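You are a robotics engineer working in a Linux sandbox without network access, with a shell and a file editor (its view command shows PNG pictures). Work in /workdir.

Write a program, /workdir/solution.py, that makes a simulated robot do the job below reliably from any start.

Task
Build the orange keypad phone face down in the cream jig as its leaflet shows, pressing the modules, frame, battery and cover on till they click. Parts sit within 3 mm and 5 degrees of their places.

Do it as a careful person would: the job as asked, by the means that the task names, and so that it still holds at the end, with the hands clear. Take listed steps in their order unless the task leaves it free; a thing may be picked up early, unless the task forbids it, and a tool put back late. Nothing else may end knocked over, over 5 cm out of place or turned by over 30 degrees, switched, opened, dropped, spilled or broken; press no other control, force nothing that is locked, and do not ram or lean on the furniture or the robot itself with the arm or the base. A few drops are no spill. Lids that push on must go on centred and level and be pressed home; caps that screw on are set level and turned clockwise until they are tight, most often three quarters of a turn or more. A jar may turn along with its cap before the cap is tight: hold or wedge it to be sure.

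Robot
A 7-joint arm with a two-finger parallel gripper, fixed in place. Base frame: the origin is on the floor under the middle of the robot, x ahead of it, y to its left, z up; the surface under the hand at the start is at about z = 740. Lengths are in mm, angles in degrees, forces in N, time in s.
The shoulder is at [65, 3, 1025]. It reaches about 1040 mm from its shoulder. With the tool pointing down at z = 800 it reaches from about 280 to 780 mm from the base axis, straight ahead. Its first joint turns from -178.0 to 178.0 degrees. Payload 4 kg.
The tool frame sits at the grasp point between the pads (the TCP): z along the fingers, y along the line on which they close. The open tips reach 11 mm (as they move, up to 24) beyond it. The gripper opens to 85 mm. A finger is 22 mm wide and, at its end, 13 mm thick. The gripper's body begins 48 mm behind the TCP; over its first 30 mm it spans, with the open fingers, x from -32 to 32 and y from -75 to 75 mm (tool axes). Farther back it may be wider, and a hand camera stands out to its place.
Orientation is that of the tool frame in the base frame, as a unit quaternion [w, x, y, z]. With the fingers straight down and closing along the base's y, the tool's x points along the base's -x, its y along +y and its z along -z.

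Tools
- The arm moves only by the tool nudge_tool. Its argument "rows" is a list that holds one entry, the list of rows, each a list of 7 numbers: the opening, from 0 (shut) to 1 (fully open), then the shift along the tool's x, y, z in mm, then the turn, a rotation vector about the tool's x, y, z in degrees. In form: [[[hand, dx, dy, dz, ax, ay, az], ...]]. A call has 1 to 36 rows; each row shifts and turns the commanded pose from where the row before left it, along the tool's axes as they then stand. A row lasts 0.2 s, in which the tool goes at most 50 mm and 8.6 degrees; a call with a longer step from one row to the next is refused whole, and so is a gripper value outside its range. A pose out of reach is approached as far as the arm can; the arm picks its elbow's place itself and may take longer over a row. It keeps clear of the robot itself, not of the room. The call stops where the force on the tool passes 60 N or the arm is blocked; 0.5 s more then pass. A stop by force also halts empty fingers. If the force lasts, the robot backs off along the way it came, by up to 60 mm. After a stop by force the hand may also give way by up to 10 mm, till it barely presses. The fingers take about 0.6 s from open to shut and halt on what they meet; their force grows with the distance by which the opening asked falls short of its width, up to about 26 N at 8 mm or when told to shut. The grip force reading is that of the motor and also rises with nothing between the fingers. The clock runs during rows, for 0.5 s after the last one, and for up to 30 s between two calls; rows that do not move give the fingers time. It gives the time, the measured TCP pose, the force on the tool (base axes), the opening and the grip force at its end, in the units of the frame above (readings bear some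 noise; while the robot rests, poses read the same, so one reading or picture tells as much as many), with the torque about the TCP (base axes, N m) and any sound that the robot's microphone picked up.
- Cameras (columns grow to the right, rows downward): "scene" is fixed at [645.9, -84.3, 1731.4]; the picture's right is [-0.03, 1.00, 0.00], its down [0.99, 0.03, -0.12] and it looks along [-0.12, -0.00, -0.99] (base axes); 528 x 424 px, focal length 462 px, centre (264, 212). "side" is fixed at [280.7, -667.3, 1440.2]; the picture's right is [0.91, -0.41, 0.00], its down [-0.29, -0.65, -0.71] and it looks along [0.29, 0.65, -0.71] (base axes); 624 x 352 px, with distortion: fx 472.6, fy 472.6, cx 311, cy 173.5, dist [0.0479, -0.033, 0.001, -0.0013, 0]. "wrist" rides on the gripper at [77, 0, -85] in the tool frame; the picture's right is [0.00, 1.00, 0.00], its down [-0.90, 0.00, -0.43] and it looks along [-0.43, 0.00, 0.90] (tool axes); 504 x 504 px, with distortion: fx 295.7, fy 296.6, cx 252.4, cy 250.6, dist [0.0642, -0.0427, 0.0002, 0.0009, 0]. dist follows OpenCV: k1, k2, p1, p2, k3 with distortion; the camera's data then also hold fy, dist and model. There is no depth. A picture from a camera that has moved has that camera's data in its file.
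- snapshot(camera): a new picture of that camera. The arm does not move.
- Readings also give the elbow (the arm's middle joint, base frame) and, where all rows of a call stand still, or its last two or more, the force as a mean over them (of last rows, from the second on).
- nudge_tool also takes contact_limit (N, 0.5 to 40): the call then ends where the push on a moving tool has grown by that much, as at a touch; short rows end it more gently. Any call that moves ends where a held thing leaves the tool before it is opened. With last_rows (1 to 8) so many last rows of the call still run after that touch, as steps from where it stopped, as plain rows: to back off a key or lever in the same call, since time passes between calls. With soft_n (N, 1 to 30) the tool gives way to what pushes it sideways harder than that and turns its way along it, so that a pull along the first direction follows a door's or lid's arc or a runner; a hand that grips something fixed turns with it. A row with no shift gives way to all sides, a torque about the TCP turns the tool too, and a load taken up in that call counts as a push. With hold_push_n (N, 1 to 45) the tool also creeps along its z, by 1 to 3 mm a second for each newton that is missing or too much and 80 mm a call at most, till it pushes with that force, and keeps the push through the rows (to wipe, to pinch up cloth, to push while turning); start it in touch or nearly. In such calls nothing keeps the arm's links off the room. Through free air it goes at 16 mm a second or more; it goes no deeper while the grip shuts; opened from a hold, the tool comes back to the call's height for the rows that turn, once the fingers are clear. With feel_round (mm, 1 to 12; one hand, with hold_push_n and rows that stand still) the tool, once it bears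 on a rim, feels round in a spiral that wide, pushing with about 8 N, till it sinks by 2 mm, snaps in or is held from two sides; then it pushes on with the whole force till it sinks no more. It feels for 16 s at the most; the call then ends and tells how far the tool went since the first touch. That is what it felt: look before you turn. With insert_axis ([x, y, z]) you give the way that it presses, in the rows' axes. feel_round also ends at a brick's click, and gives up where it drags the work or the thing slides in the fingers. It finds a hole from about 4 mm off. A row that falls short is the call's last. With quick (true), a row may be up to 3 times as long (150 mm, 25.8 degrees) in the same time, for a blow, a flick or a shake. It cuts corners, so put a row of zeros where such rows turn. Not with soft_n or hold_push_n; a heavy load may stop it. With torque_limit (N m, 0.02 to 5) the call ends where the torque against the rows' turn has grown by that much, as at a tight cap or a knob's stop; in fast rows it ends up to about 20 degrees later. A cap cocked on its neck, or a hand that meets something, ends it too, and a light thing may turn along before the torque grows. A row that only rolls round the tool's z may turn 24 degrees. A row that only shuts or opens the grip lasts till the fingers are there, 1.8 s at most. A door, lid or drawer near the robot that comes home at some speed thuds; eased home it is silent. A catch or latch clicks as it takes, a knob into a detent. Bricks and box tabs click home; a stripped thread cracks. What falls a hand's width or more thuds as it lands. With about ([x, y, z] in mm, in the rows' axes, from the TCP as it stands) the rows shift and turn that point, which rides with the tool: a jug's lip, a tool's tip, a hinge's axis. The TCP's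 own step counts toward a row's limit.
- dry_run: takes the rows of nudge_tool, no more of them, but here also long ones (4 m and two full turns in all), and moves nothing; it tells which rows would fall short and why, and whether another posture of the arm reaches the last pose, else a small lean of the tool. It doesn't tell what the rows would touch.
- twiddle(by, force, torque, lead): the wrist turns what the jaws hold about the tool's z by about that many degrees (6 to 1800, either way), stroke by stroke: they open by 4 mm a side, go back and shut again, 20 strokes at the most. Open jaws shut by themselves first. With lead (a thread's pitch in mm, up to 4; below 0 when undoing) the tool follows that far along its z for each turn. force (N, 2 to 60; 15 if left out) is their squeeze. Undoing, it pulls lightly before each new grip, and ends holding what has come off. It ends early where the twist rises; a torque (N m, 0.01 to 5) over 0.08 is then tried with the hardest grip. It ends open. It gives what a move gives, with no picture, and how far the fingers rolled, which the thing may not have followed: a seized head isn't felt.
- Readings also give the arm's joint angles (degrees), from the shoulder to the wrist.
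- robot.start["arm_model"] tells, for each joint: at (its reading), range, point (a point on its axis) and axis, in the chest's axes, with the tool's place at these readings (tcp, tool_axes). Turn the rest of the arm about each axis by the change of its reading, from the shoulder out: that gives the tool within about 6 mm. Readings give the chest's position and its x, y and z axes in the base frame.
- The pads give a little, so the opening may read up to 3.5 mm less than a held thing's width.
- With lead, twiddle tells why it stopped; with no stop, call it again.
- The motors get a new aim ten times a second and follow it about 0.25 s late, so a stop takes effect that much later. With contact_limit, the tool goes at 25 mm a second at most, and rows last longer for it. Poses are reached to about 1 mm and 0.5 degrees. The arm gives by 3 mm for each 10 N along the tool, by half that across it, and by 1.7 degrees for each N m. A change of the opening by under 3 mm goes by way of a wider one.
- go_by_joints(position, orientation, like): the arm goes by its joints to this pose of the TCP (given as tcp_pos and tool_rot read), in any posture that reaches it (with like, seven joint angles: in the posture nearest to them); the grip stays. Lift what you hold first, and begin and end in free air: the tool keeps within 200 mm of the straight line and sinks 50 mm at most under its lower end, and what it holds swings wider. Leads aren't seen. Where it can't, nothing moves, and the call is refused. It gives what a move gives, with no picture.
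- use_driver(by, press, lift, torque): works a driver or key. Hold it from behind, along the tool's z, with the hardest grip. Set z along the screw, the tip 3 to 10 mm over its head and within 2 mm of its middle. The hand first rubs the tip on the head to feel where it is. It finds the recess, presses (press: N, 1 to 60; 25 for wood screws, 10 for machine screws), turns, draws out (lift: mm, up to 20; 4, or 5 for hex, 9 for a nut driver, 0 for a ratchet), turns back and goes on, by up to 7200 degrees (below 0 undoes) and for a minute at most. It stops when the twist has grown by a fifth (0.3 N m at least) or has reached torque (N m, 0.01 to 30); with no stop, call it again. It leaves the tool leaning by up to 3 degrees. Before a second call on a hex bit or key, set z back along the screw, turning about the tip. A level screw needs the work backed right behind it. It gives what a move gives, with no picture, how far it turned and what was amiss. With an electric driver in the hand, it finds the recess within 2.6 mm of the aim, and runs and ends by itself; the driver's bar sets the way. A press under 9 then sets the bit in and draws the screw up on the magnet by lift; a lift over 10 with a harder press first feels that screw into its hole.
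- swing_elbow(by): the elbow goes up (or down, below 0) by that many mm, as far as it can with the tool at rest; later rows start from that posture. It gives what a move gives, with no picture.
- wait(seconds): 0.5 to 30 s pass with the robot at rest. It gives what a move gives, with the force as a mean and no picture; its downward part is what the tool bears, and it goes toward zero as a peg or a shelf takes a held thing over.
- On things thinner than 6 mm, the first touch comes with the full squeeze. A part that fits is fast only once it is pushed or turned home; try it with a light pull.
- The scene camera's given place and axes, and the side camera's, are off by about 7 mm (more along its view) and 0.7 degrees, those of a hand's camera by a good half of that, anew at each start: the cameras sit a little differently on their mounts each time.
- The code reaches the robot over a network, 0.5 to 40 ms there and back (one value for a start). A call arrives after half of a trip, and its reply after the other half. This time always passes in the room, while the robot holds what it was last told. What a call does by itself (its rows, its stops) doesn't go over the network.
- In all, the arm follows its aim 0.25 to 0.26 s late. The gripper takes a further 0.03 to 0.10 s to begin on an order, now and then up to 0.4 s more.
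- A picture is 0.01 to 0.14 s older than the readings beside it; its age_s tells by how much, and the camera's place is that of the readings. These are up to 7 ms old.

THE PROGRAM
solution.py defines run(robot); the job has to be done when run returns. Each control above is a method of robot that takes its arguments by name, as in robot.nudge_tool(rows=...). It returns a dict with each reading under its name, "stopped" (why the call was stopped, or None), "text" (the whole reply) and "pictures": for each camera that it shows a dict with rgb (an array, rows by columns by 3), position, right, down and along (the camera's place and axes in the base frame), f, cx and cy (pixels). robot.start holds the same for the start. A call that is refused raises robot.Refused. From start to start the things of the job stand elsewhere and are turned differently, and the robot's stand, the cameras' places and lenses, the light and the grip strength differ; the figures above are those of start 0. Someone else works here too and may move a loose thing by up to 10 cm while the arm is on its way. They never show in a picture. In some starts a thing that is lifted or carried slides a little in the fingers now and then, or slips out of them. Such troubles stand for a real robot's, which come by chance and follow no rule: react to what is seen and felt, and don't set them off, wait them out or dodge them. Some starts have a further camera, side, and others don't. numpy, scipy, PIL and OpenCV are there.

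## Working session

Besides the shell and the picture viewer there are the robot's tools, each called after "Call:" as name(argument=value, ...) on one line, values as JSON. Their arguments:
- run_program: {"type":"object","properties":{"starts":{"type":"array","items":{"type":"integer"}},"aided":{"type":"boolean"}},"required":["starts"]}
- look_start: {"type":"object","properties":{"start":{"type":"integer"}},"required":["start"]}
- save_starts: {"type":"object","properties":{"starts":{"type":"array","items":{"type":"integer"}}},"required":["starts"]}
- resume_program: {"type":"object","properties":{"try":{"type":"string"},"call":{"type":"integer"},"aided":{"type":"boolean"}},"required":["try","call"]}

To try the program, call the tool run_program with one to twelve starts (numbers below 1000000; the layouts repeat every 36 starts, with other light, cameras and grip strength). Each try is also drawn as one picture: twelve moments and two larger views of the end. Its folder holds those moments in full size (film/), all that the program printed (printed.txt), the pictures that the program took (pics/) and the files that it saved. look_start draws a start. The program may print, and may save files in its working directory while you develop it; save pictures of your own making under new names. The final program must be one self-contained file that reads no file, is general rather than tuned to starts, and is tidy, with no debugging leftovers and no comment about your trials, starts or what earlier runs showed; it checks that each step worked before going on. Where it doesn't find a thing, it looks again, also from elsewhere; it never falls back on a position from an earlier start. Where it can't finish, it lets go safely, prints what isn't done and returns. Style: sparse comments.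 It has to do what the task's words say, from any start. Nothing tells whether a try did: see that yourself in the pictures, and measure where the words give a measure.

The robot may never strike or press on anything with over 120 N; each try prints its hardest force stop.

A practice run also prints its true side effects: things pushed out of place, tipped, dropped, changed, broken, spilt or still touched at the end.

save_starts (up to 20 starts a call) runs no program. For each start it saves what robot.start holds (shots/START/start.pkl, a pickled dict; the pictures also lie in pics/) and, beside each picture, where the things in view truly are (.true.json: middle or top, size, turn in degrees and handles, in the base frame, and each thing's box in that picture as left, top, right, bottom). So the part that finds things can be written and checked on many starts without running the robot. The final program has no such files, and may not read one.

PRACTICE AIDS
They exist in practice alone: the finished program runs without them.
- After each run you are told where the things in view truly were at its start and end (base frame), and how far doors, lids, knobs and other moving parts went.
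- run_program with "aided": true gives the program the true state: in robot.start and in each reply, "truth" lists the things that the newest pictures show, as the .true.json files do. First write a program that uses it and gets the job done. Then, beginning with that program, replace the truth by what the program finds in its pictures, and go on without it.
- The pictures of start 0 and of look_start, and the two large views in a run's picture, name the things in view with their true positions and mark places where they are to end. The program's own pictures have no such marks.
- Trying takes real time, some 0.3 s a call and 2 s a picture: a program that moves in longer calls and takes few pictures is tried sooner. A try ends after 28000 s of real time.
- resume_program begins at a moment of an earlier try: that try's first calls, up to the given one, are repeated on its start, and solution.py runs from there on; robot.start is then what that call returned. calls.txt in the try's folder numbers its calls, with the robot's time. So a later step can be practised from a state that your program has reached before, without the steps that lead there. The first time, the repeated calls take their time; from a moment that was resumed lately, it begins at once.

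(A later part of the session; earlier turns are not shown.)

```bash
cd /workdir && cat src/b_shapes.py src/c_view.py
```

```text
# ---------------------------------------------------------------- what the things look like

COLOURS = {
    "orange": (222, 120, 52), "gold": (195, 155, 65), "blue": (68, 98, 145), "green": (76, 112, 92),
    "white": (205, 198, 185), "cream": (215, 203, 178), "silver": (180, 176, 170), "grey": (135, 131, 125),
    "smoke": (80, 76, 73), "dark": (58, 55, 52), "metal": None, "gloss": None, "hole": None,
}


class Face:
    """A level rounded rectangle, with a wall that runs down from its edge."""

    def __init__(self, colour, x, y, z, w, h=None, r=0.0, wall=0.0, sharp=True):
        self.colour, self.x, self.y, self.z, self.wall, self.sharp = colour, x, y, z, wall, sharp
        self.w, self.h, self.r = (w, w, w / 2) if h is None else (w, h, r)

    def distance(self, xy):
        q = np.abs(xy - (self.x, self.y)) - (self.w / 2 - self.r, self.h / 2 - self.r)
        return np.linalg.norm(np.maximum(q, 0), axis=-1) + np.minimum(q.max(-1), 0) - self.r

    def outline(self, step):
        a, b = self.w / 2 - self.r, self.h / 2 - self.r
        trim = 0.0 if self.r else 0.6
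        points, normals = [], []
        for k, (along, out) in enumerate([(b, a), (a, b), (b, a), (a, b)]):
            n = np.array([math.cos(k * math.pi / 2), math.sin(k * math.pi / 2)])
            t = np.array([-n[1], n[0]])
            count = round(2 * (along - trim) / step)
            for s in (np.arange(count) + 0.5) / max(count, 1):
                points.append(n * (out + self.r) + t * (along - trim) * (2 * s - 1))
                normals.append(n)
            count = round(self.r * math.pi / 2 / step) if self.r > 1.4 else 0
            for s in (np.arange(count) + 0.5) / max(count, 1) * math.pi / 2:
                m = n * math.cos(s) + t * math.sin(s)
                points.append(n * out + t * along + m * self.r)
                normals.append(m)
        return np.array(points) + (self.x, self.y), np.array(normals)


class Shape:
    """Faces in painting order, the first one being the outline, and the edge points that they give."""

    def __init__(self, height, period, *faces):
        self.height, self.period, self.faces = height, period, faces
        self.w, self.h, self.top, self.distance = faces[0].w, faces[0].h, faces[0].z, faces[0].distance
        self.corners = np.array([(x * self.w / 2, y * self.h / 2, z) for x in (-1, 1) for y in (-1, 1) for z in (0, height)])
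        self.grid = np.array([(x * self.w, y * self.h, 0) for x in np.linspace(-0.5, 0.5, 5) for y in np.linspace(-0.5, 0.5, 11)])
        self.small, self.long = self.h < 30, self.h > 100
        rows = []
        for i, face in enumerate(faces):
            if not face.sharp:
                continue
            step = float(np.clip((face.w + face.h) / 24, 0.8, 2.0))
            for p, n in zip(*face.outline(step)):
                if any(f.distance(p) < 0.3 for f in faces[i + 1:]):
                    continue
                beside = [f.colour for f in faces[:i] if f.distance(p + 0.7 * n) < 0]
                inner, outer = COLOURS[face.colour], COLOURS[beside[-1]] if beside else None
                change = np.subtract(outer, inner) if inner and outer else np.zeros(3)
                side = -1 if face.colour == "hole" else 1
                rows.append([*p, face.z, *(side * n), 0, *(side * change / (np.linalg.norm(change) + 1e-9)), face.wall, i])
        rows = np.array(rows)
        self.points, self.normals, self.changes = rows[:, :3], rows[:, 3:6], rows[:, 6:9]
        self.walls, self.owner = rows[:, 9], rows[:, 10].astype(int)

        xy = np.dstack(np.meshgrid(np.linspace(-0.5, 0.5, 41) * self.w, np.linspace(-0.5, 0.5, 41) * self.h)).reshape(-1, 2)
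        index = self.paint(xy)
        plain = np.min([np.abs(face.distance(xy)) for face in faces], axis=0) > 0.6
        plain &= (index >= 0) & np.array([COLOURS[face.colour] is not None for face in faces])[index]
        self.spots = np.c_[xy, np.array([face.z for face in faces])[index]][plain]
        self.spot_colours = np.array([face.colour for face in faces])[index[plain]]

    def paint(self, xy):
        """Index of the face that shows at each place, -1 outside."""
        index = np.full(xy.shape[:-1], -1)
        for i, face in enumerate(self.faces):
            index[face.distance(xy) < 0] = i
        return index


SHAPES = {
    "jig": Shape(
        8, 360, Face("cream", 0, 0, 7.2, 96, 176, 5, wall=7),
        *[Face("metal", x, y, 8.3, 7) for x in (-41, 41) for y in (-80.5, 80.5)],
        Face("grey", 0, -77.5, 8, 64, 5, sharp=False)),
    "housing": Shape(
        10, 360, Face("orange", 0, 0, 4.5, 56, 128, 7, wall=0.5),
        Face("hole", 0, -32.2, 1.9, 37.5, 47.3, wall=0.8), Face("gloss", 0, 22.45, 2.1, 33.7, 38.7)),
    "keypad": Shape(
        6, 360, Face("white", 0, 0, 6, 40, 50, 1.5, wall=0.6),
        *[Face("dark", x, y, 6.1, 4.6) for x in (-11.8, 0, 11.8) for y in (3.2, -4.2, -11.6, -19)],
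        Face("dark", -13.3, 15, 6.1, 4.6), Face("dark", 13.3, 15, 6.1, 4.6),
        Face("dark", 0, 15.2, 6.1, 13.3), Face("white", 0, 15.2, 6.1, 10.5)),
    "display": Shape(
        4, 360, Face("silver", 0, 0, 4.1, 40, 46, wall=4), Face("metal", 0, 13.3, 4.1, 27.7, 8.5),
        Face("gold", 0, -14.1, 4.1, 17.4, 17.6), Face("dark", 0, -5.5, 4.1, 16, 4)),
    "earpiece": Shape(
        4, 180, Face("blue", 0, 0, 4, 15.8, 7.8, 1, wall=4),
        Face("gold", -4.5, 0, 4.2, 2.9, 4), Face("gold", 4.5, 0, 4.2, 2.9, 4)),
    "board": Shape(
        3, 360, Face("green", 0, 0, 1.2, 50.6, 117.8, 1.5, wall=1.2),
        Face("metal", 0, -6.9, 2.3, 27.8, 17.8), *[Face("metal", x, -30.4, 2.3, 14.8, 16.8) for x in (-9.5, 9.5)],
        Face("hole", -22.6, -3.8, 1.2, 3.1), Face("hole", 22.6, 54, 1.2, 3.1),
        Face("dark", 0, 26.6, 2.6, 28.4), Face("green", 0, 26.6, 2.4, 24.6),
        Face("dark", -10.5, 50.1, 2.6, 15.4, 15.4, 1.5), Face("green", -10.5, 50.1, 2.4, 12.6, 12.6),
        Face("white", 10.5, 50.1, 2.6, 17.8), Face("green", 10.5, 50.1, 2.4, 14.6),
        Face("dark", 0, -52.8, 2.6, 21.4, 10.4, 1.5), Face("green", 0, -52.8, 2.4, 18.5, 7.5)),
    "speaker": Shape(7, 0, Face("dark", 0, 0, 4.4, 23.4, wall=5.5), Face("metal", 0, 0, 6.6, 9.1)),
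    "buzzer": Shape(5, 180, Face("gold", 0, 0, 4.1, 18.2, 6.6, 1, wall=3), Face("dark", 0, 0, 5.1, 7.1, 7.5)),
    "camera": Shape(8, 90, Face("dark", 0, 0, 5.6, 11.7, 11.7, 1, wall=5.5), Face("gloss", 0, 0, 8.1, 4.6)),
    "lamp": Shape(8, 0, Face("white", 0, 0, 7.8, 13.3), Face("gold", 0, 0, 8.2, 4.7)),
    "frame": Shape(
        14, 360, Face("smoke", 0, 0, 12.2, 56, 128, 7, wall=12),
        Face("hole", 0, -17.9, 12.2, 41, 57.2), Face("hole", 0, 50, 12.2, 37.6, 18),
        *[Face("gold", x, 13, 12.3, 2.6, 3.7) for x in (-14, -10, -6)],
        *[Face("grey", 0, y, 12.2, 18, 1.3) for y in (20.5, 24, 27.5, 31)]),
    "battery": Shape(
        9, 360, Face("white", 0, 0, 9, 39.8, 55.3, 1.5), Face("blue", 0, 8.6, 9.2, 38.6, 12.1),
        *[Face("gold", x, 25.7, 9.2, 2.6, 3.7) for x in (-14, -10, -6)],
        Face("grey", 0, -16.5, 9, 23, 8, sharp=False)),
    "cover": Shape(
        4, 360, Face("orange", 0, 0, 3.8, 56, 128, 7, wall=4),
        Face("hole", -10.5, 50, 3.8, 9, wall=1), Face("hole", 10.5, 50, 3.8, 12.5, wall=1),
        *[Face("dark", 0, y, 3.8, 18, 1.3) for y in (20.5, 24, 27.5, 31)]),
}
UNDERSIDE = Shape(
    12.2, 360, Face("smoke", 0, 0, 12.2, 56, 128, 7, wall=12),
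    Face("hole", 0, 17.9, 1, 41, 57.2), Face("hole", 0, -50, 1, 37.6, 18),
    *[Face("smoke", 0, y, 7.2, 42, 4) for y in (-10.1, 45.6)])
FLIP = pose(z=12.2, rx=180)
# How parts look when they lie upside down, and on their sides.
UPSET = {
    "frame": [UNDERSIDE],
    "earpiece": [Shape(4, 180, Face("blue", 0, 0, 4, 15.8, 7.8, 1, wall=4)),
                 Shape(8, 180, Face("blue", 0, 0, 8, 15.8, 4, wall=8))],
    "speaker": [Shape(7, 0, Face("dark", 0, 0, 6.8, 23.6, wall=4.5)),
                Shape(24, 180, Face("dark", 0, 0, 17, 23.4, 5, wall=8))],
    "buzzer": [Shape(5, 180, Face("gold", 0, 0, 5, 18.2, 6.8, 1, wall=4)),
               Shape(7, 180, Face("gold", 0, 0, 7, 18.2, 4.3, wall=7), Face("dark", 0, 0, 7, 7.1, 4.5, sharp=False))],
    "camera": [Shape(8, 90, Face("dark", 0, 0, 8, 11.8, 11.8, 1, wall=5.5)),
               Shape(12, 180, Face("dark", 0, 0, 12, 11.8, 5.6, wall=12))],
    "lamp": [Shape(8, 0, Face("silver", 0, 0, 8, 13.6, wall=7)),
             Shape(14, 180, Face("silver", 0, 0, 10, 13.6, 7.8, wall=5))],
}


# ---------------------------------------------------------------- wrist pictures

CAMERA = np.array([[0, -0.9028, -0.43, 77], [1, 0, 0, 0], [0, -0.43, 0.9028, -85], [0, 0, 0, 1]])


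def tip_reach(opening):
    """How far the fingertips reach beyond the TCP."""
    return float(np.interp(opening, [0, 12.5, 25, 38, 51, 58, 65, 75, 85.4],
                           [23.9, 24.2, 23.8, 22.7, 20.8, 19.5, 17.7, 14.7, 10.7]))


class Mount:
    """Where the camera really sits on the tool."""

    def __init__(self):
        self.place = CAMERA


class View:
    def __init__(self, picture, tcp, opening, mount):
        u, _, vt = np.linalg.svd(np.array([picture["right"], picture["down"], picture["along"]]).T)
        self.tool = pose(*tcp)
        self.tool[:3, :3] = u @ vt @ CAMERA[:3, :3].T
        self.opening, self.mount = opening, mount
        self.focal = np.array([picture["f"], picture.get("fy", picture["f"])])
        self.centre = np.array([picture["cx"], picture["cy"]]) - 0.5
        self.dist = picture.get("dist", np.zeros(5))
        self.image = cv2.GaussianBlur(np.asarray(picture["rgb"], np.float32), (0, 0), 0.7)
        self.gain = float(np.median(self.image[:len(self.image) // 2])) / 120

    @property
    def camera(self):
        return self.tool @ self.mount.place

    def project(self, points):
        q = apply(inv(self.camera), points)
        depth = np.maximum(q[..., 2], 1e-3)
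        x, y = np.clip(q[..., 0] / depth, -1.3, 1.3), np.clip(q[..., 1] / depth, -1.3, 1.3)
        k1, k2, p1, p2 = self.dist[:4]
        r = x * x + y * y
        g = 1 + r * (k1 + r * k2)
        return np.stack([x * g + 2 * p1 * x * y + p2 * (r + 2 * x * x),
                         y * g + 2 * p2 * x * y + p1 * (r + 2 * y * y)], -1) * self.focal + self.centre

    def sees(self, points, margin=1.0):
        """Which points lie in the picture and not behind the hand."""
        uv = self.project(points)
        rows, cols = self.image.shape[:2]
        seen = (uv[..., 0] > 4) & (uv[..., 0] < cols - 5) & (uv[..., 1] > 4) & (uv[..., 1] < rows * 0.86)
        eye = self.mount.place[:3, 3]
        ray = apply(inv(self.tool), points) - eye
        half, tip = self.opening / 2, tip_reach(self.opening)
        for x in (11, 4, -4, -11):
            s = (x + margin * np.sign(x) - eye[0]) / np.minimum(ray[..., 0], -1e-6)
            y, rise = np.abs(eye[1] + s * ray[..., 1]), tip - eye[2] - s * ray[..., 2]
            seen &= ~((s < 1) & (rise > -margin) & (y > half - margin) & (y < half + 9 + margin + 1.2 * np.maximum(rise, 0)))
        return seen

    def sample(self, uv):
        uv = uv.astype(np.float32)
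        return cv2.remap(self.image, uv[..., 0], uv[..., 1], cv2.INTER_CUBIC, borderMode=cv2.BORDER_REPLICATE)


class Edges:
    """The edges that a view shows next to those of a shape at a given pose."""

    def __init__(self, view, shape, T, reach, covered=None):
        eye = apply(inv(T), view.camera[:3, 3])
        points = shape.points.copy()
        facing = np.einsum("ij,ij->i", eye - points, shape.normals) > 0
        points[facing, 2] -= shape.walls[facing]
        keep = view.sees(apply(T, points))
        if covered is not None:
            keep &= ~covered(apply(T, points), view)
        self.view, self.points, self.owner = view, points[keep], shape.owner[keep]
        self.share = keep.mean()
        if not keep.any():
            self.pixels, self.across, self.weight = np.zeros((0, 2)), np.zeros((0, 2)), np.zeros(0)
            return
        normals, changes = shape.normals[keep], shape.changes[keep]
        uv = view.project(apply(T, self.points))
        along = view.project(apply(T, self.points + 0.1 * np.cross([0, 0, 1], normals))) - uv
        along /= np.linalg.norm(along, axis=1, keepdims=True) + 1e-9
        self.across = along[:, ::-1] * (1, -1)
        outward = view.project(apply(T, self.points + 0.1 * normals)) - uv
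        self.across *= np.sign(np.einsum("ij,ij->i", outward, self.across))[:, None]

        steps = np.arange(-reach - 1, reach + 1.01, 0.5)
        line = uv[:, None] + steps[None, :, None] * self.across[:, None]
        profile = sum(view.sample(line + k * along[:, None]) for k in (-0.8, 0, 0.8)) / 3
        slope = profile[:, 2:] - profile[:, :-2]
        known = changes.any(axis=1)[:, None]
        strength = np.where(known, np.einsum("ijk,ik->ij", slope, changes), np.linalg.norm(slope, axis=2))
        before, here, after = strength[:, :-2], strength[:, 1:-1], strength[:, 2:]
        offsets = steps[2:-2] + 0.25 * (before - after) / np.minimum(before - 2 * here + after, -1e-6)
        peak = (here >= before) & (here > after) & (here > 4)
        merit = np.where(peak, np.sqrt(np.abs(here)) * np.exp(-0.5 * (steps[2:-2] / (0.7 * reach)) ** 2), 0)
        best = np.arange(len(uv)), merit.argmax(axis=1)
        self.weight = np.where(peak[best], np.minimum(here[best] / 25, 1), 0)
        self.pixels = uv + np.where(peak[best], offsets[best], 0)[:, None] * self.across

    def misfit(self, T):
        return np.einsum("ij,ij->i", self.view.project(apply(T, self.points)) - self.pixels, self.across)


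def solve(misfit, weight, slack, softness, prior=None):
    """Robust Gauss-Newton from zero. slack is each unknown's expected spread about prior."""
    slack = np.asarray(slack, float)
    prior = np.zeros(len(slack)) if prior is None else prior
    x, free = np.zeros(len(slack)), np.flatnonzero(slack)
    r = misfit(x)
    J = np.stack([(misfit(0.01 * np.eye(len(x))[i]) - r) / 0.01 for i in free], axis=1)
    for _ in range(6):
        w = weight / (1 + ((r + J @ x[free]) / softness) ** 2) ** 2
        normal = J.T @ (J * w[:, None]) + np.diag(slack[free] ** -2)
        x[free] = np.linalg.solve(normal, prior[free] / slack[free] ** 2 - J.T @ (w * r))
    return x


LEVEL = (50, 50, 0, 0, 0, 50)
ANY_HEIGHT = (50, 50, 20, 0, 0, 50)
FREE = (50, 50, 20, 20, 20, 50)


def fit(views, shape, T, slack=LEVEL, reaches=(6, 4, 3, 2, 1.5, 1.5), covered=None):
    """Refines a pose on the pictures' edges. Returns it with the share of edges that agree."""
    slack = np.array(slack, float)
    slack[5] *= shape.period > 0
    lift = pose(z=shape.top)
    start, agree = T, np.zeros(0)
    for reach in reaches:
        found = [Edges(view, shape, T, reach, covered) for view in views]
        weight = np.concatenate([e.weight for e in found])
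        if np.count_nonzero(weight) < 12 or max(e.share for e in found) < 0.2:
            return T, 0.0

        def moved(x, T=T):
            return T @ lift @ pose(*x) @ inv(lift)

        def misfit(x):
            return np.concatenate([e.misfit(moved(x)) for e in found])

        back = inv(T @ lift) @ start @ lift
        x = solve(misfit, weight, slack, 0.6 * reach, np.r_[back[:3, 3], turn_of(back)])
        agree = (np.abs(misfit(x)) < 0.8) & (weight > 0)
        T = moved(x)
    return T, float(agree.mean())
```

```bash
cd /workdir && cat src/c_w_search.py; cat mk.py dev.py rec2.py x10.py
```

```text
# ---------------------------------------------------------------- searching a picture

def grain(image):
    """Edge direction at each pixel as a doubled angle, of a length that levels off with contrast."""
    level = np.log(image + 25)
    gx, gy = (cv2.Sobel(level, cv2.CV_32F, *order, ksize=3, scale=1 / 8) for order in ((1, 0), (0, 1)))
    xx, yy, xy = (gx * gx).mean(-1), (gy * gy).mean(-1), (gx * gy).mean(-1)
    return cv2.GaussianBlur(np.dstack([xx - yy, 2 * xy]) / (xx + yy + 0.045 ** 2)[..., None], (0, 0), 0.8)


def likeness(rgb, colour, gain):
    """From 0 to 1: how well pixels pass for a named colour."""
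    seen, meant = np.log(rgb / gain + 14), np.log(np.array(COLOURS[colour], np.float32) + 14)
    off = seen - meant
    light = off.mean(-1)
    if colour in ("white", "cream"):
        light = 1.5 * np.minimum(light, 0)
    elif colour == "dark":
        light = np.maximum(light, 0)
    tint = off - off.mean(-1, keepdims=True)
    vivid = np.linalg.norm(meant - meant.mean())
    miss = (light / (0.33 + 0.3 * vivid)) ** 2 + (tint ** 2).sum(-1) / (0.13 + 0.25 * vivid) ** 2
    return np.exp(-0.5 * miss).astype(np.float32)


class Chart:
    """A view redrawn as from straight above, at one height. Rows run along y, columns along x."""

    def __init__(self, view, z, step, centre=None, radius=None):
        eye = view.camera[:3, 3]
        if centre is None:
            centre, radius = eye, 1.1 * (eye[2] - z)
        line = np.linspace(-radius, radius, 41)
        grid = np.dstack([*np.meshgrid(centre[0] + line, centre[1] + line), np.full((41, 41), z)])
        inside = np.vstack([grid[view.sees(grid)], grid[20, 20]])[:, :2]
        self.z, self.step, self.low = z, step, inside.min(0) - radius / 20
        size = tuple(int(n) for n in (inside.max(0) + radius / 20 - self.low) / step + 4)
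        fine = max(1, round(step * view.focal[0] / (eye[2] - z)))
        x, y = np.meshgrid(*[a + ((np.arange(n * fine) + 0.5) / fine - 0.5) * step for a, n in zip(self.low, size)])
        grid = np.dstack([x, y, np.full(x.shape, z)])
        self.image = cv2.resize(np.maximum(view.sample(view.project(grid)), 0), size, interpolation=cv2.INTER_AREA)
        self.seen = cv2.erode(view.sees(grid[::fine, ::fine]).astype(np.float32), np.ones((3, 3)))
        self.gain, self.layers = view.gain, {"body": 1}
        self.layers["cos"], self.layers["sin"] = grain(self.image).transpose(2, 0, 1)
        self.padded, self.spectra = [fft.next_fast_len(n + 24, True) for n in self.seen.shape], {}

    def match(self, kernels):
        """The summed correlation of named layers with their kernels."""
        total = 0
        for name, kernel in kernels.items():
            if name not in self.spectra:
                layer = self.layers[name] if name in self.layers else likeness(self.image, name, self.gain)
                self.spectra[name] = fft.rfft2(np.float32(layer * self.seen), self.padded)
            total = total + self.spectra[name] * np.conj(fft.rfft2(kernel, self.padded))
        result = np.roll(fft.irfft2(total, self.padded), np.array(kernel.shape) // 2, (0, 1))
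        return result[:self.seen.shape[0], :self.seen.shape[1]]


@functools.lru_cache(maxsize=None)
def stencil(shape, step, yaw):
    """The grain and the colour masks that a shape would show in a chart."""
    c, s = math.cos(math.radians(yaw)), math.sin(math.radians(yaw))
    half = [int((abs(a) * shape.w + abs(b) * shape.h) / 2 / step) + 4 for a, b in ((c, s), (s, c))]
    x, y = np.meshgrid(*[(np.arange(6 * n + 3) - 3 * n - 1) * step / 3 for n in half])
    index = shape.paint(np.dstack([c * x + s * y, c * y - s * x]))
    ground = (150, 150, 150) if shape.faces[0].colour in ("green", "smoke") else (110, 110, 110)
    stand_in = {"metal": (200, 200, 200), "gloss": (30, 30, 30), "hole": ground}
    paints = np.float32([COLOURS[f.colour] or stand_in[f.colour] for f in shape.faces] + [ground])

    def shrunk(image):
        return cv2.resize(np.float32(image), (2 * half[0] + 1, 2 * half[1] + 1), interpolation=cv2.INTER_AREA)

    masks = {}
    for colour in {f.colour for f in shape.faces if COLOURS[f.colour]}:
        mask = shrunk(np.isin(index, [i for i, f in enumerate(shape.faces) if f.colour == colour])) ** 3
        masks[colour] = mask / math.sqrt(mask.sum() + 1)
    total = sum(mask.sum() for mask in masks.values())
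    edges = grain(cv2.GaussianBlur(shrunk(paints[index]), (0, 0), 0.5))
    edges, body = edges / (edges ** 2).sum(), shrunk(index >= 0)
    return ({"cos": edges[..., 0], "sin": edges[..., 1]}, {k: mask / total for k, mask in masks.items()},
            {"body": body / body.sum()})


def search(chart, shape, yaw, count):
    """The best matches of a shape in a chart, as (score, pose). Among turns that look alike, that nearest to yaw."""
    stride = int(min(30, 270 * chart.step / max(shape.w, shape.h))) or 1
    spread = shape.period / 2
    best, turn = np.zeros((2, *chart.seen.shape), np.float32)
    for angle in range(round((yaw - spread) / stride), round((yaw + spread) / stride) + 1):
        outline, colour, seen = map(chart.match, stencil(shape, chart.step, angle * stride % 360))
        score = np.clip(outline, 0, 1.1) * colour / np.maximum(seen, 0.6) ** 1.3
        turn[score > best] = angle * stride
        best = np.maximum(best, score)
    found = []
    for _ in range(count):
        row, col = np.unravel_index(best.argmax(), best.shape)
        x, y = chart.low + chart.step * np.array([col, row])
        angle = float(turn[row, col]) if shape.period else yaw
        found.append((float(best[row, col]), pose(x, y, chart.z - shape.top, rz=angle)))
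        cv2.circle(best, (int(col), int(row)), int(0.4 * min(shape.w, shape.h) / chart.step) + 2, 0, -1)
    return found


def colour_match(view, shape, T):
    """How well a view shows a shape's colours at a pose, from 0 to 1. A small part has to show that of its body."""
    seen = view.sees(apply(T, shape.spots))
    rgb = np.maximum(view.sample(view.project(apply(T, shape.spots))[None])[0], 0)
    shown = {colour: likeness(rgb[seen & (shape.spot_colours == colour)], colour, view.gain)
             for colour in set(shape.spot_colours[seen])}
    if shape.faces[0].colour not in shown:
        return 0.0
    match = np.average([spots.mean() for spots in shown.values()], weights=[len(spots) ** 0.5 for spots in shown.values()])
    return float(min(match, 2 * shown[shape.faces[0].colour].mean()) if shape.small else match)


def marks_shown(views, shape, T):
    """The share of the marks within a shape's outline that the views show clearly."""
    found = [Edges(view, shape, T, 2) for view in views]
    marks = np.concatenate([(e.weight * (np.abs(e.misfit(T)) < 1))[e.owner > 0] for e in found])
    return marks.sum() / max(len(marks), 1)


def sightings(view, shape, floor, slack, yaw=0.0, centre=None, count=2):
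    """Where a view may show a shape that stands at about the height of floor, as (merit, pose), the best first."""
    step = 1.0 if shape.small else 3.0 if shape.long else 2.0
    chart = Chart(view, floor + shape.top, step, centre, 0.6 * shape.h + 30)
    reach = float(np.clip(1.6 * step * view.focal[0] / (view.camera[2, 3] - chart.z), 4, 10))
    found = []
    for score, T in search(chart, shape, yaw, count):
        if score > 0.1:
            T, agree = fit([view], shape, T, slack, (reach, 0.7 * reach, 4, 3, 2))
            found.append((math.sqrt(score * agree * colour_match(view, shape, T)), T))
    return sorted(found, key=lambda item: -item[0])


def along_sight(view, shape, T, dz):
    """The pose, higher by dz, that has a shape at the same place in the picture."""
    ray = apply(T, (0, 0, shape.top)) - view.camera[:3, 3]
    return shifted(T, *ray * dz / ray[2])


def best_fit(views, shape, seeds, slack):
    """Fits from each seed, then from knocks to the best fit, so as not to get caught on the wrong edges."""
    def best(starts):
        return max((fit(views, shape, T, slack, (5, 4, 3, 2, 1.5, 1.5)) for T in starts), key=lambda item: item[1])

    T, agree = best(seeds)
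    for _ in range(4):
        knocks = [T @ pose(rz=180)] if shape.period == 360 else []
        if slack[2]:
            knocks += [along_sight(view, shape, T, dz) for view in views for dz in (-12, -6, 6, 12)]
        for k in (-1, 1):
            knocks += [T @ pose(3 * k), T @ pose(0, 3 * k)]
            knocks += [T @ pose(z=shape.top, **{axis: (25 if shape.small else 7) * k}) @ pose(z=-shape.top) for axis in ("rx", "ry") if slack[3]]
        other, more = best(knocks)
        if more < agree + 0.01:
            break
        T, agree = other, more
    return T, agree


def stereo_fit(views, shape, sighted, slack, floors):
    """A pose from (view, pose) sightings. A thing is taken to lie flat on a floor unless another pose fits better."""
    def flat(sighted):
        return [along_sight(view, shape, pose(*seed[:3, 3], rz=yaw_of(seed)), floor - seed[2, 3])
                for floor in floors for view, seed in sighted]

    T, agree = best_fit(views, shape, [seed for _, seed in sighted], slack)
    if shape.small:
        level, less = best_fit(views, shape, flat([(views[0], T), *sighted]), ANY_HEIGHT)
        if less > 0.6 or agree < 0.7:
            T, agree = level, less
    level, less = max((fit(views, shape, seed) for seed in flat([(views[0], T), *sighted])),
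                      key=lambda item: item[1] - 0.03 * abs(item[0][2, 3] - T[2, 3]))
    note("  stereo", S(T), round(agree, 2), S(level), round(less, 2))  #D
    alike = abs(T[2, 3] - level[2, 3]) < 1.5 + shape.small and tilt_of(T) < 150 / shape.h
    return (level, less) if less > agree - (0.2 if alike else 0.08) or T[2, 3] < min(floors) - 2 else (T, agree)


def refit(view, shape, T, covered=None):
    """The pose of a level thing that is known to within a millimetre or two."""
    seeds = [T @ pose(*shift) for shift in ((0, 0), (-1, 0), (1, 0), (0, -1), (0, 1))]
    return max((fit([view], shape, seed, LEVEL, (3, 2, 1.5, 1.5), covered) for seed in seeds),
               key=lambda item: item[1] - 0.08 * gap(item[0], T))


def adjust(mount, poses, edges, softness):
    """Improves the camera's place and the poses of level things together, from edges in several views."""
    place, names = mount.place, list(poses)

    def moved(x):
        mount.place = place @ pose(*x[:6])
        return {name: poses[name] @ pose(*row[:3], rz=row[3]) for name, row in zip(names, x[6:].reshape(-1, 4))}

    def misfit(x):
        now = moved(x)
        return np.concatenate([e.misfit(now[name]) for name, e in edges])

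    weight = np.concatenate([e.weight for _, e in edges])
    return moved(solve(misfit, weight, (8, 8, 8, 1, 1, 1) + (20,) * 4 * len(names), softness))
import glob,sys
final='final' in sys.argv
s=''.join(open(f).read() for f in sorted(glob.glob('/workdir/src/[a-y]_*.py')))
if final: s=''.join(l for l in s.splitlines(True) if not l.rstrip().endswith('#D'))
else: s+=open('/workdir/src/z_dev.py').read()
for f in sys.argv[1:]:
    if f!='final': s+='\n\n'+open(f).read()
open('/workdir/solution.py','w').write(s);compile(s,'s','exec');print(len(s.splitlines()),'lines')
import pickle,glob,os,sys,json,time
_src=''.join(open(f).read() for f in sorted(glob.glob('/workdir/src/[a-y]_*.py')))
exec(compile(_src,'src','exec'))
exec(open('/workdir/src/z_dev.py').read())
print=note=builtins.print
np.set_printoptions(precision=2,suppress=True,linewidth=160)
def loadview(f,mount=None):
    d=pickle.load(open(f,'rb'))
    if mount is None: mount=Mount();mount.place=d['place']
    v=View(d['pictures']['wrist'],d['arm']['tcp_pos'],d['arm']['width'],mount);v.name=os.path.basename(f)[:-4];v.rgb=d['pictures']['wrist']['rgb'];v.truth=d.get('truth');return v
def overlay(v,items,scale=3,crop=True,size=None):
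    im=cv2.resize(v.rgb,None,fx=scale,fy=scale,interpolation=cv2.INTER_CUBIC);U=[]
    for sh,T in items:
        e=Edges(v,sh,T,1.5)
        if not len(e.points): continue
        uv=v.project(apply(T,e.points));ok=(abs(e.misfit(T))<.8)&(e.weight>0);U.append(uv)
        for p,k in zip((uv+.5)*scale-.5,ok): cv2.circle(im,(int(round(p[0])),int(round(p[1]))),1,(0,255,255) if k else (255,0,255),-1)
    if crop and U:
        U=np.concatenate(U);a=np.maximum(U.min(0)-10,0)*scale;b=(U.max(0)+10)*scale;im=im[int(a[1]):int(b[1]),int(a[0]):int(b[0])]
    return im
def sheet(ims,cols,size,f='/workdir/v/o.png',labels=None):
    W,H=size;rows=(len(ims)+cols-1)//cols;o=np.zeros((rows*H,cols*W,3),np.uint8)
    for i,im in enumerate(ims):
        s=min(W/im.shape[1],H/im.shape[0]);im=cv2.resize(im,(min(W,int(im.shape[1]*s)),min(H,int(im.shape[0]*s))),interpolation=cv2.INTER_AREA if s<1 else cv2.INTER_CUBIC)
        if labels: cv2.putText(im,str(labels[i]),(3,14),0,.5,(255,255,0),1)
        o[(i//cols)*H:(i//cols)*H+im.shape[0],(i%cols)*W:(i%cols)*W+im.shape[1]]=im
    cv2.imwrite(f,o[...,::-1])
NAMES={'front housing':'housing','rubber keypad':'keypad','display module':'display','earpiece':'earpiece','main board':'board','round loudspeaker':'speaker','camera block':'camera','torch lamp':'lamp','buzzer motor':'buzzer','middle frame':'frame','block battery':'battery','battery cover':'cover'}
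import sys,glob,re
# one line per dropped part
for f in sorted(glob.glob(f'runs/{sys.argv[1]}*/log.txt')):
    L=open(f).read().splitlines();sec=[[]]
    for l in L:
        if ' == ' in l: sec.append([])
        sec[-1].append(l)
    for s in sec:
        ev=''
        for l in s:
            if 'DROP' in l: ev+='D'
            elif 'PRINT' in l:
                for k,c in (('left the tool','S'),('missed','m'),('force on','c'),('no longer','n'),('out of reach','r'),('slid in','l'),('slipped out','o'),('not home','h'),('not go in','g'),('caught more','W'),('FAILED',' FAIL'),('dropped',''),('built',''),('Stopped','')):
                    if k in l: ev+=c;break
                else: ev+='?'
            elif ' shove ' in l: ev+='~'
            elif ' down ' in l: ev+='v'
            elif ' cand ' in l and ' == ' in s[0]: ev+='w'
            elif 'located' in l and ' True ' in l: ev+='U'
        t=[l.split('TRUE')[1] for l in s if 'TRUE' in l]
        if ev not in sys.argv[2].split(',') if len(sys.argv)>2 else 1: print(f.split('/')[1][9:],s[0].split()[-1] if ' == ' in s[0] else 'pre',ev,t[0] if t else '',int(s[-1].split()[0])-int(s[0].split()[0]))
NAMES={'front housing':'housing','rubber keypad':'keypad','display module':'display','earpiece':'earpiece','main board':'board','round loudspeaker':'speaker','camera block':'camera','torch lamp':'lamp','buzzer motor':'buzzer','middle frame':'frame','block battery':'battery','battery cover':'cover'}
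_np = note_picture
def note_picture(bench, reply):
    _np(bench, reply); _D["truth"] = reply.get("truth")
class Dropper(Builder):
    dropped = ()
    def locate(self, name):
        T = super().locate(name)
        if name in self.dropped:
            t = [x for x in _D["truth"] or [] if NAMES.get(x["name"]) == name]
            if t: note("  TRUE", t[0]["centre"], t[0]["yaw"], t[0]["tilt"], t[0]["foot_top_z"])
        return T
    def travel(self, target):
        name = self.held
        if not name or self.phone is None or name in self.dropped: return super().travel(target)
        self.dropped += (name,)
        arm = self.arm
        ends = arm.aim, target
        level = max(self.clear_height(between(*ends, share)) for share in np.linspace(0, 1, 9))
        P = [arm.aim, *[raised(tool, level) for tool in ends], target]
        legs = [arm.steps(a, b, 25) for a, b in zip(P, P[1:])]
        rows = sum(legs, [])
        # by distance along the way
        d = np.cumsum([np.linalg.norm(r[:3]) for r in rows])
        k = int(np.searchsorted(d, self.rng.uniform(0, d[-1] - 8)))
        k = max(0, k - 1)
        h = hand_for(self.grip.width + 3.5)
        rows = [[arm.hand if i < k else h, *map(float, r)] for i, r in enumerate((rows + [STILL] * 4)[:k + 4])][-36:] if k + 4 <= 36 else None
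        if rows is None: return super().travel(target)
        arm.read(self.robot.nudge_tool(rows=[rows])); arm.aim = arm.pose.copy(); arm.hand = 0.0
        arm.read(self.robot.nudge_tool(rows=[[[0.0, 0, 0, -10, 0, 0, 0]] + [[0.0, *STILL]] * 2])); arm.aim = arm.pose.copy()
        note("  DROP", name, k, arm.opening)
        raise Mishap("dropped")
    def fit_part(self, name):
        try:
            super().fit_part(name)
        except Unfinished as why:
            print("FAILED", why)
            if name in ("housing", "board", "frame"): raise
def print(*a):
    note("PRINT", *a)
    if "FAILED" in a or "Stopped" in a[0].__str__() or "built" in a[0].__str__(): builtins.print(*a)
def run(robot):
    b = Dropper(robot)
    b.rng = np.random.default_rng(int(robot.start['pictures']['wrist']['rgb'].sum()))
    try:
        b.build(); print("built")
    except (Mishap, Unfinished, robot.Refused) as why:
        print(f"Stopped: {why}")
    b.stand_clear()
```

```bash
cd /workdir && f=runs/038_start157/log.txt; awk '/== battery/,/== cover/' $f | cut -c1-200 | head -110
```

```text
1325 p189 == battery
1331 p191   stereo (650.76 -164.94 752.76 | 0.3 -0.3 -73.54) 0.88 (650.60 -165.03 752.20 | 0.0 0.0 -73.62) 0.85
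1331 p191   measured battery 0 (650.60 -165.03 752.20 | 0.0 0.0 -73.62) 0.85 0.66 0 False
1331 p191   located battery False (650.60 -165.03 752.20 | 0.0 0.0 -73.62)
1331 p191   grip (0, 0.0, 0.0, 5.4, 39.8, 0.0, 0.0) True cost 0.0 bite 3.4
1335 p192   before (-0.03 -0.08 0.00 | 0.0 0.0 0.01) 0.9
1348 p192   shut 40.1 [-0.26 -0.07 -0.12] [ 0.28 -0.46 -0.06]
1352 p192   DROP battery 7 0.0
1352 p192 PRINT dropped
1360 p194   stereo (635.30 -107.85 749.76 | 0.7 -12.3 104.29) 0.51 (635.83 -109.72 752.20 | 0.0 0.0 104.24) 0.25
1360 p194   measured battery 0 (635.30 -107.85 749.76 | 0.7 -12.3 104.29) 0.51 0.43 0 False
1360 p194   located battery False (635.30 -107.85 749.76 | 0.7 -12.3 104.29)
1360 p194   TRUE [635.0, -109.0, 754.0] 104.0 167 [745.0, 763.0]
1360 p194   grip (-90, 0.0, 0.0, 0.6, 55.3, 0.0, 0.0) False cost 5.0 bite 5.8
1363 p195   before (0.17 0.44 0.00 | 0.0 -0.0 -0.10) 0.58
1366 p195   sound False [0.3 0.2 0.3] 766.4
1369 p195   shut 56.4 [ 0.2  -0.17  0.1 ] [ 0.13 -0.66  0.35]
1372 p195   weigh [-0.02 -0.04 -0.39]
1377 p195   down (-0.01 -1.21 0.35 | 0.0 0.3 0.04) 56.2
1388 p197   stereo (649.77 -165.13 752.14 | 1.5 0.9 106.86) 0.5 (649.70 -165.00 752.20 | 0.0 0.0 106.85) 0.5
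1388 p197   measured battery 0 (649.70 -165.00 752.20 | 0.0 0.0 106.85) 0.5 0.43 0 False
1397 p200   cand battery [(np.float64(0.26), '(648.72 -165.33 750.04 | 0.9 -0.4 107.09)'), (np.float64(0.17), '(678.61 -161.64 764.48 | -11.7 -11.5 -68.84)')]
1403 p202   stereo (649.75 -164.85 752.69 | 0.6 -0.2 106.74) 0.54 (649.85 -164.92 752.20 | 0.0 0.0 106.82) 0.44
1403 p202   measured battery 0 (649.85 -164.92 752.20 | 0.0 0.0 106.82) 0.44 0.43 0 False
1409 p204   stereo (649.56 -164.91 751.98 | 0.6 -0.2 106.78) 0.54 (649.66 -164.85 752.20 | 0.0 0.0 106.86) 0.55
1409 p204   measured battery 0 (649.66 -164.85 752.20 | 0.0 0.0 106.86) 0.55 0.43 0 False
1409 p204   located battery False (649.66 -164.85 752.20 | 0.0 0.0 106.86)
1409 p204   TRUE [650.0, -165.0, 757.0] -73.0 180 [752.0, 761.0]
1409 p204   grip (-90, 0.0, 0.0, 0.6, 55.3, 0.0, 0.0) False cost 5.0 bite 5.8
1412 p205   before (0.45 0.18 0.00 | 0.0 0.0 -0.18) 0.61
1430 p205   shut 55.9 [ 0.07 -0.03  0.03] [-0.2  -0.49  0.1 ]
1433 p205   weigh [-0.18  0.12 -0.33]
1439 p205   down (0.34 1.66 0.10 | 0.1 0.0 0.20) 55.9
1450 p207   stereo (652.48 -164.28 752.44 | 0.9 -0.3 106.43) 0.53 (652.39 -164.38 752.20 | 0.0 0.0 106.61) 0.48
1450 p207   measured battery 0 (652.39 -164.38 752.20 | 0.0 0.0 106.61) 0.48 0.43 0 False
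1459 p210   cand battery [(np.float64(0.26), '(652.07 -164.92 750.72 | 0.5 0.0 106.74)'), (np.float64(0.17), '(568.86 -194.34 736.14 | 0.1 -0.1 -167.20)')]
1465 p212   stereo (652.27 -164.48 751.83 | -0.7 0.3 -73.42) 0.49 (652.42 -164.45 752.20 | 0.0 0.0 106.80) 0.46
1465 p212   measured battery 0 (652.42 -164.45 752.20 | 0.0 0.0 106.80) 0.46 0.42 0 False
1475 p215   stereo (652.36 -164.47 751.99 | 0.6 0.1 106.61) 0.51 (652.43 -164.41 752.20 | 0.0 0.0 106.70) 0.51
1475 p215   measured battery 0 (652.43 -164.41 752.20 | 0.0 0.0 106.70) 0.51 0.42 0 False
1475 p215   located battery False (652.43 -164.41 752.20 | 0.0 0.0 106.70)
1475 p215   TRUE [652.0, -164.0, 757.0] 107.0 180 [752.0, 761.0]
1475 p215   grip (-90, 0.0, 0.0, 0.6, 55.3, 0.0, 0.0) False cost 5.0 bite 5.8
1478 p216   before (0.21 0.33 0.00 | 0.0 0.0 -0.06) 0.58
1487 p216   shut 55.9 [-0.21 -0.11  0.93] [ 0.17  0.32 -0.4 ]
1490 p216   weigh [ 0.07  0.03 -0.58]
1495 p216   down (0.89 0.01 0.10 | -0.2 0.2 0.13) 55.9
1506 p218   stereo (651.04 -165.59 752.41 | 0.8 -0.3 106.24) 0.55 (650.87 -165.70 752.20 | 0.0 0.0 106.37) 0.48
1506 p218   measured battery 0 (650.87 -165.70 752.20 | 0.0 0.0 106.37) 0.48 0.43 0 False
1515 p221   cand battery [(np.float64(0.28), '(650.59 -166.19 750.90 | 0.6 -0.1 106.52)'), (np.float64(0.18), '(676.71 -160.93 757.04 | -8.5 -6.8 -70.82)')]
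1521 p223   stereo (651.04 -165.58 752.34 | 0.5 -0.1 106.25) 0.54 (651.04 -165.61 752.20 | 0.0 0.0 106.33) 0.49
1521 p223   measured battery 0 (651.04 -165.61 752.20 | 0.0 0.0 106.33) 0.49 0.43 0 False
1527 p225   stereo (650.92 -165.81 751.75 | 0.7 0.3 106.29) 0.5 (651.07 -165.64 752.20 | 0.0 0.0 106.45) 0.51
1527 p225   measured battery 0 (651.07 -165.64 752.20 | 0.0 0.0 106.45) 0.51 0.43 0 False
1527 p225   located battery False (651.07 -165.64 752.20 | 0.0 0.0 106.45)
1527 p225   TRUE [651.0, -166.0, 757.0] -74.0 180 [752.0, 761.0]
1527 p225   grip (-90, 0.0, 0.0, 0.6, 55.3, 0.0, 0.0) False cost 5.0 bite 5.8
1530 p226   before (0.10 0.13 0.00 | 0.0 0.0 -0.10) 0.59
1536 p226   shut 55.8 [ 0.09 -0.15  0.14] [-0.32 -0.29  0.2 ]
1539 p226   weigh [ 0.09 -0.05 -0.37]
1544 p226   down (2.03 0.54 0.40 | 0.1 0.2 0.29) 55.8
1555 p228   stereo (651.61 -166.66 752.41 | 0.4 -0.2 106.74) 0.51 (651.62 -166.71 752.20 | 0.0 0.0 106.80) 0.46
1555 p228   measured battery 0 (651.62 -166.71 752.20 | 0.0 0.0 106.80) 0.46 0.42 0 False
1564 p231   cand battery [(np.float64(0.26), '(650.75 -166.87 750.57 | 0.7 -0.6 106.97)'), (np.float64(0.17), '(678.92 -162.57 761.81 | -11.4 -9.5 -69.16)')]
1570 p233   stereo (651.62 -166.49 752.67 | 1.2 -0.4 106.53) 0.49 (651.37 -166.71 752.20 | 0.0 0.0 106.80) 0.47
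1570 p233   measured battery 0 (651.37 -166.71 752.20 | 0.0 0.0 106.80) 0.47 0.43 0 False
1576 p235   stereo (651.40 -166.67 752.10 | 0.6 -0.1 106.78) 0.55 (651.41 -166.66 752.20 | 0.0 0.0 106.86) 0.52
1576 p235   measured battery 0 (651.41 -166.66 752.20 | 0.0 0.0 106.86) 0.52 0.43 0 False
1576 p235   located battery False (651.41 -166.66 752.20 | 0.0 0.0 106.86)
1576 p235   TRUE [652.0, -167.0, 757.0] 107.0 180 [752.0, 761.0]
1576 p235   grip (-90, 0.0, 0.0, 0.6, 55.3, 0.0, 0.0) False cost 5.0 bite 5.8
1579 p236   before (0.45 0.27 0.00 | 0.0 0.0 -0.03) 0.5
1582 p236   shut 56.3 [-0.14 -0.06  0.28] [-0.52 -0.07 -0.5 ]
1585 p236   weigh [-0.02 -0.06 -0.28]
1590 p236   down (-0.81 0.52 -0.10 | 0.1 -0.0 0.04) 56.3
1601 p238   stereo (650.51 -163.81 752.06 | 0.6 -0.0 106.23) 0.5 (650.53 -163.78 752.20 | 0.0 0.0 106.33) 0.49
1601 p238   measured battery 0 (650.53 -163.78 752.20 | 0.0 0.0 106.33) 0.49 0.43 0 False
1610 p241   cand battery [(np.float64(0.27), '(649.79 -163.97 750.21 | 0.9 -0.5 106.56)'), (np.float64(0.17), '(681.79 -161.22 769.26 | -13.2 -14.0 -68.46)')]
1616 p243   stereo (650.75 -163.89 752.08 | 1.4 0.4 106.37) 0.51 (650.81 -163.77 752.20 | 0.0 0.0 106.46) 0.52
1616 p243   measured battery 0 (650.81 -163.77 752.20 | 0.0 0.0 106.46) 0.52 0.43 0 False
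1616 p243   located battery False (650.81 -163.77 752.20 | 0.0 0.0 106.46)
1616 p243   TRUE [651.0, -164.0, 757.0] -74.0 180 [752.0, 761.0]
1616 p243   grip (-90, 0.0, 0.0, 0.6, 55.3, 0.0, 0.0) False cost 5.0 bite 5.8
1619 p244   before (0.33 0.43 0.00 | 0.0 0.0 -0.19) 0.51
1641 p244   shut 56.0 [ 0.08 -0.06  0.06] [-0.13  0.32 -0.4 ]
1644 p244   weigh [-0.09  0.05 -0.4 ]
1649 p244   down (-0.91 1.26 -0.00 | 0.2 0.3 0.13) 56.0
1660 p246   stereo (651.98 -163.39 752.33 | 0.8 -0.3 106.52) 0.54 (652.03 -163.42 752.20 | 0.0 0.0 106.60) 0.51
1660 p246   measured battery 0 (652.03 -163.42 752.20 | 0.0 0.0 106.60) 0.51 0.43 0 False
1660 p246   located battery False (652.03 -163.42 752.20 | 0.0 0.0 106.60)
1660 p246   TRUE [652.0, -163.0, 757.0] 107.0 180 [752.0, 761.0]
1660 p246   grip (-90, 0.0, 0.0, 0.6, 55.3, 0.0, 0.0) False cost 5.0 bite 5.8
1663 p247   before (0.76 0.22 0.00 | 0.0 0.0 -0.00) 0.59
1669 p247   shut 56.3 [-0.2   0.03  1.33] [-0.47  0.47 -0.7 ]
1672 p247   weigh [ 0.08  0.01 -0.32]
1673 p247     ! ['stopped in row 36: the held thing left the tool; the commanded pose is now the measured one'] stopped in row 36: the held thing left the tool; the commanded pose is now the measured 
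1673 p247 PRINT the arm stopped: stopped in row 36: the held thing left the tool; the commanded pose is now the measured one
1681 p249   stereo (651.92 -164.12 752.67 | 0.6 -0.0 162.03) 0.52 (651.73 -164.28 752.20 | 0.0 0.0 161.76) 0.44
1681 p249   measured battery 0 (651.73 -164.28 752.20 | 0.0 0.0 161.76) 0.44 0.43 0 False
1690 p252   cand battery [(np.float64(0.26), '(651.99 -164.59 752.00 | -0.7 -0.8 -17.58)'), (np.float64(0.17), '(587.41 -196.50 756.56 | -0.6 1.1 -168.12)')]
1696 p254   stereo (651.63 -164.03 752.30 | -1.0 -0.6 -18.12) 0.48 (651.50 -164.18 752.20 | 0.0 0.0 -18.19) 0.42
1696 p254   measured battery 0 (651.50 -164.18 752.20 | 0.0 0.0 -18.19) 0.42 0.41 0 False
1705 p257   stereo (555.31 -115.48 742.38 | -1.0 0.1 -167.50) 0.34 (549.33 -94.36 740.20 | 0.0 0.0 12.88) 0.24
1705 p257   measured battery 0 (555.31 -115.48 742.38 | -1.0 0.1 -167.50) 0.34 0.34 0 False
1723 p263   cand battery [(np.float64(0.25), '(552.41 -117.86 741.32 | 2.6 1.0 -166.78)'), (np.float64(0.25), '(652.09 -165.26 753.58 | 0.9 2.6 161.89)')]
1732 p266   stereo (651.90 -164.17 752.55 | -0.6 0.2 -18.03) 0.53 (651.78 -164.32 752.20 | 0.0 0.0 161.80) 0.45
1732 p266   measured battery 0 (651.78 -164.32 752.20 | 0.0 0.0 161.80) 0.45 0.43 0 False
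1756 p274   cand battery [(np.float64(0.26), '(651.37 -161.90 758.03 | 1.6 -1.1 -17.72)'), (np.float64(0.17), '(513.51 244.17 772.31 | 21.8 -2.3 88.65)')]
1762 p276   stereo (651.85 -164.09 752.67 | 0.6 -0.1 161.93) 0.56 (651.78 -164.18 752.20 | 0.0 0.0 161.84) 0.52
1762 p276   measured battery 0 (651.78 -164.18 752.20 | 0.0 0.0 161.84) 0.52 0.43 0 False
```

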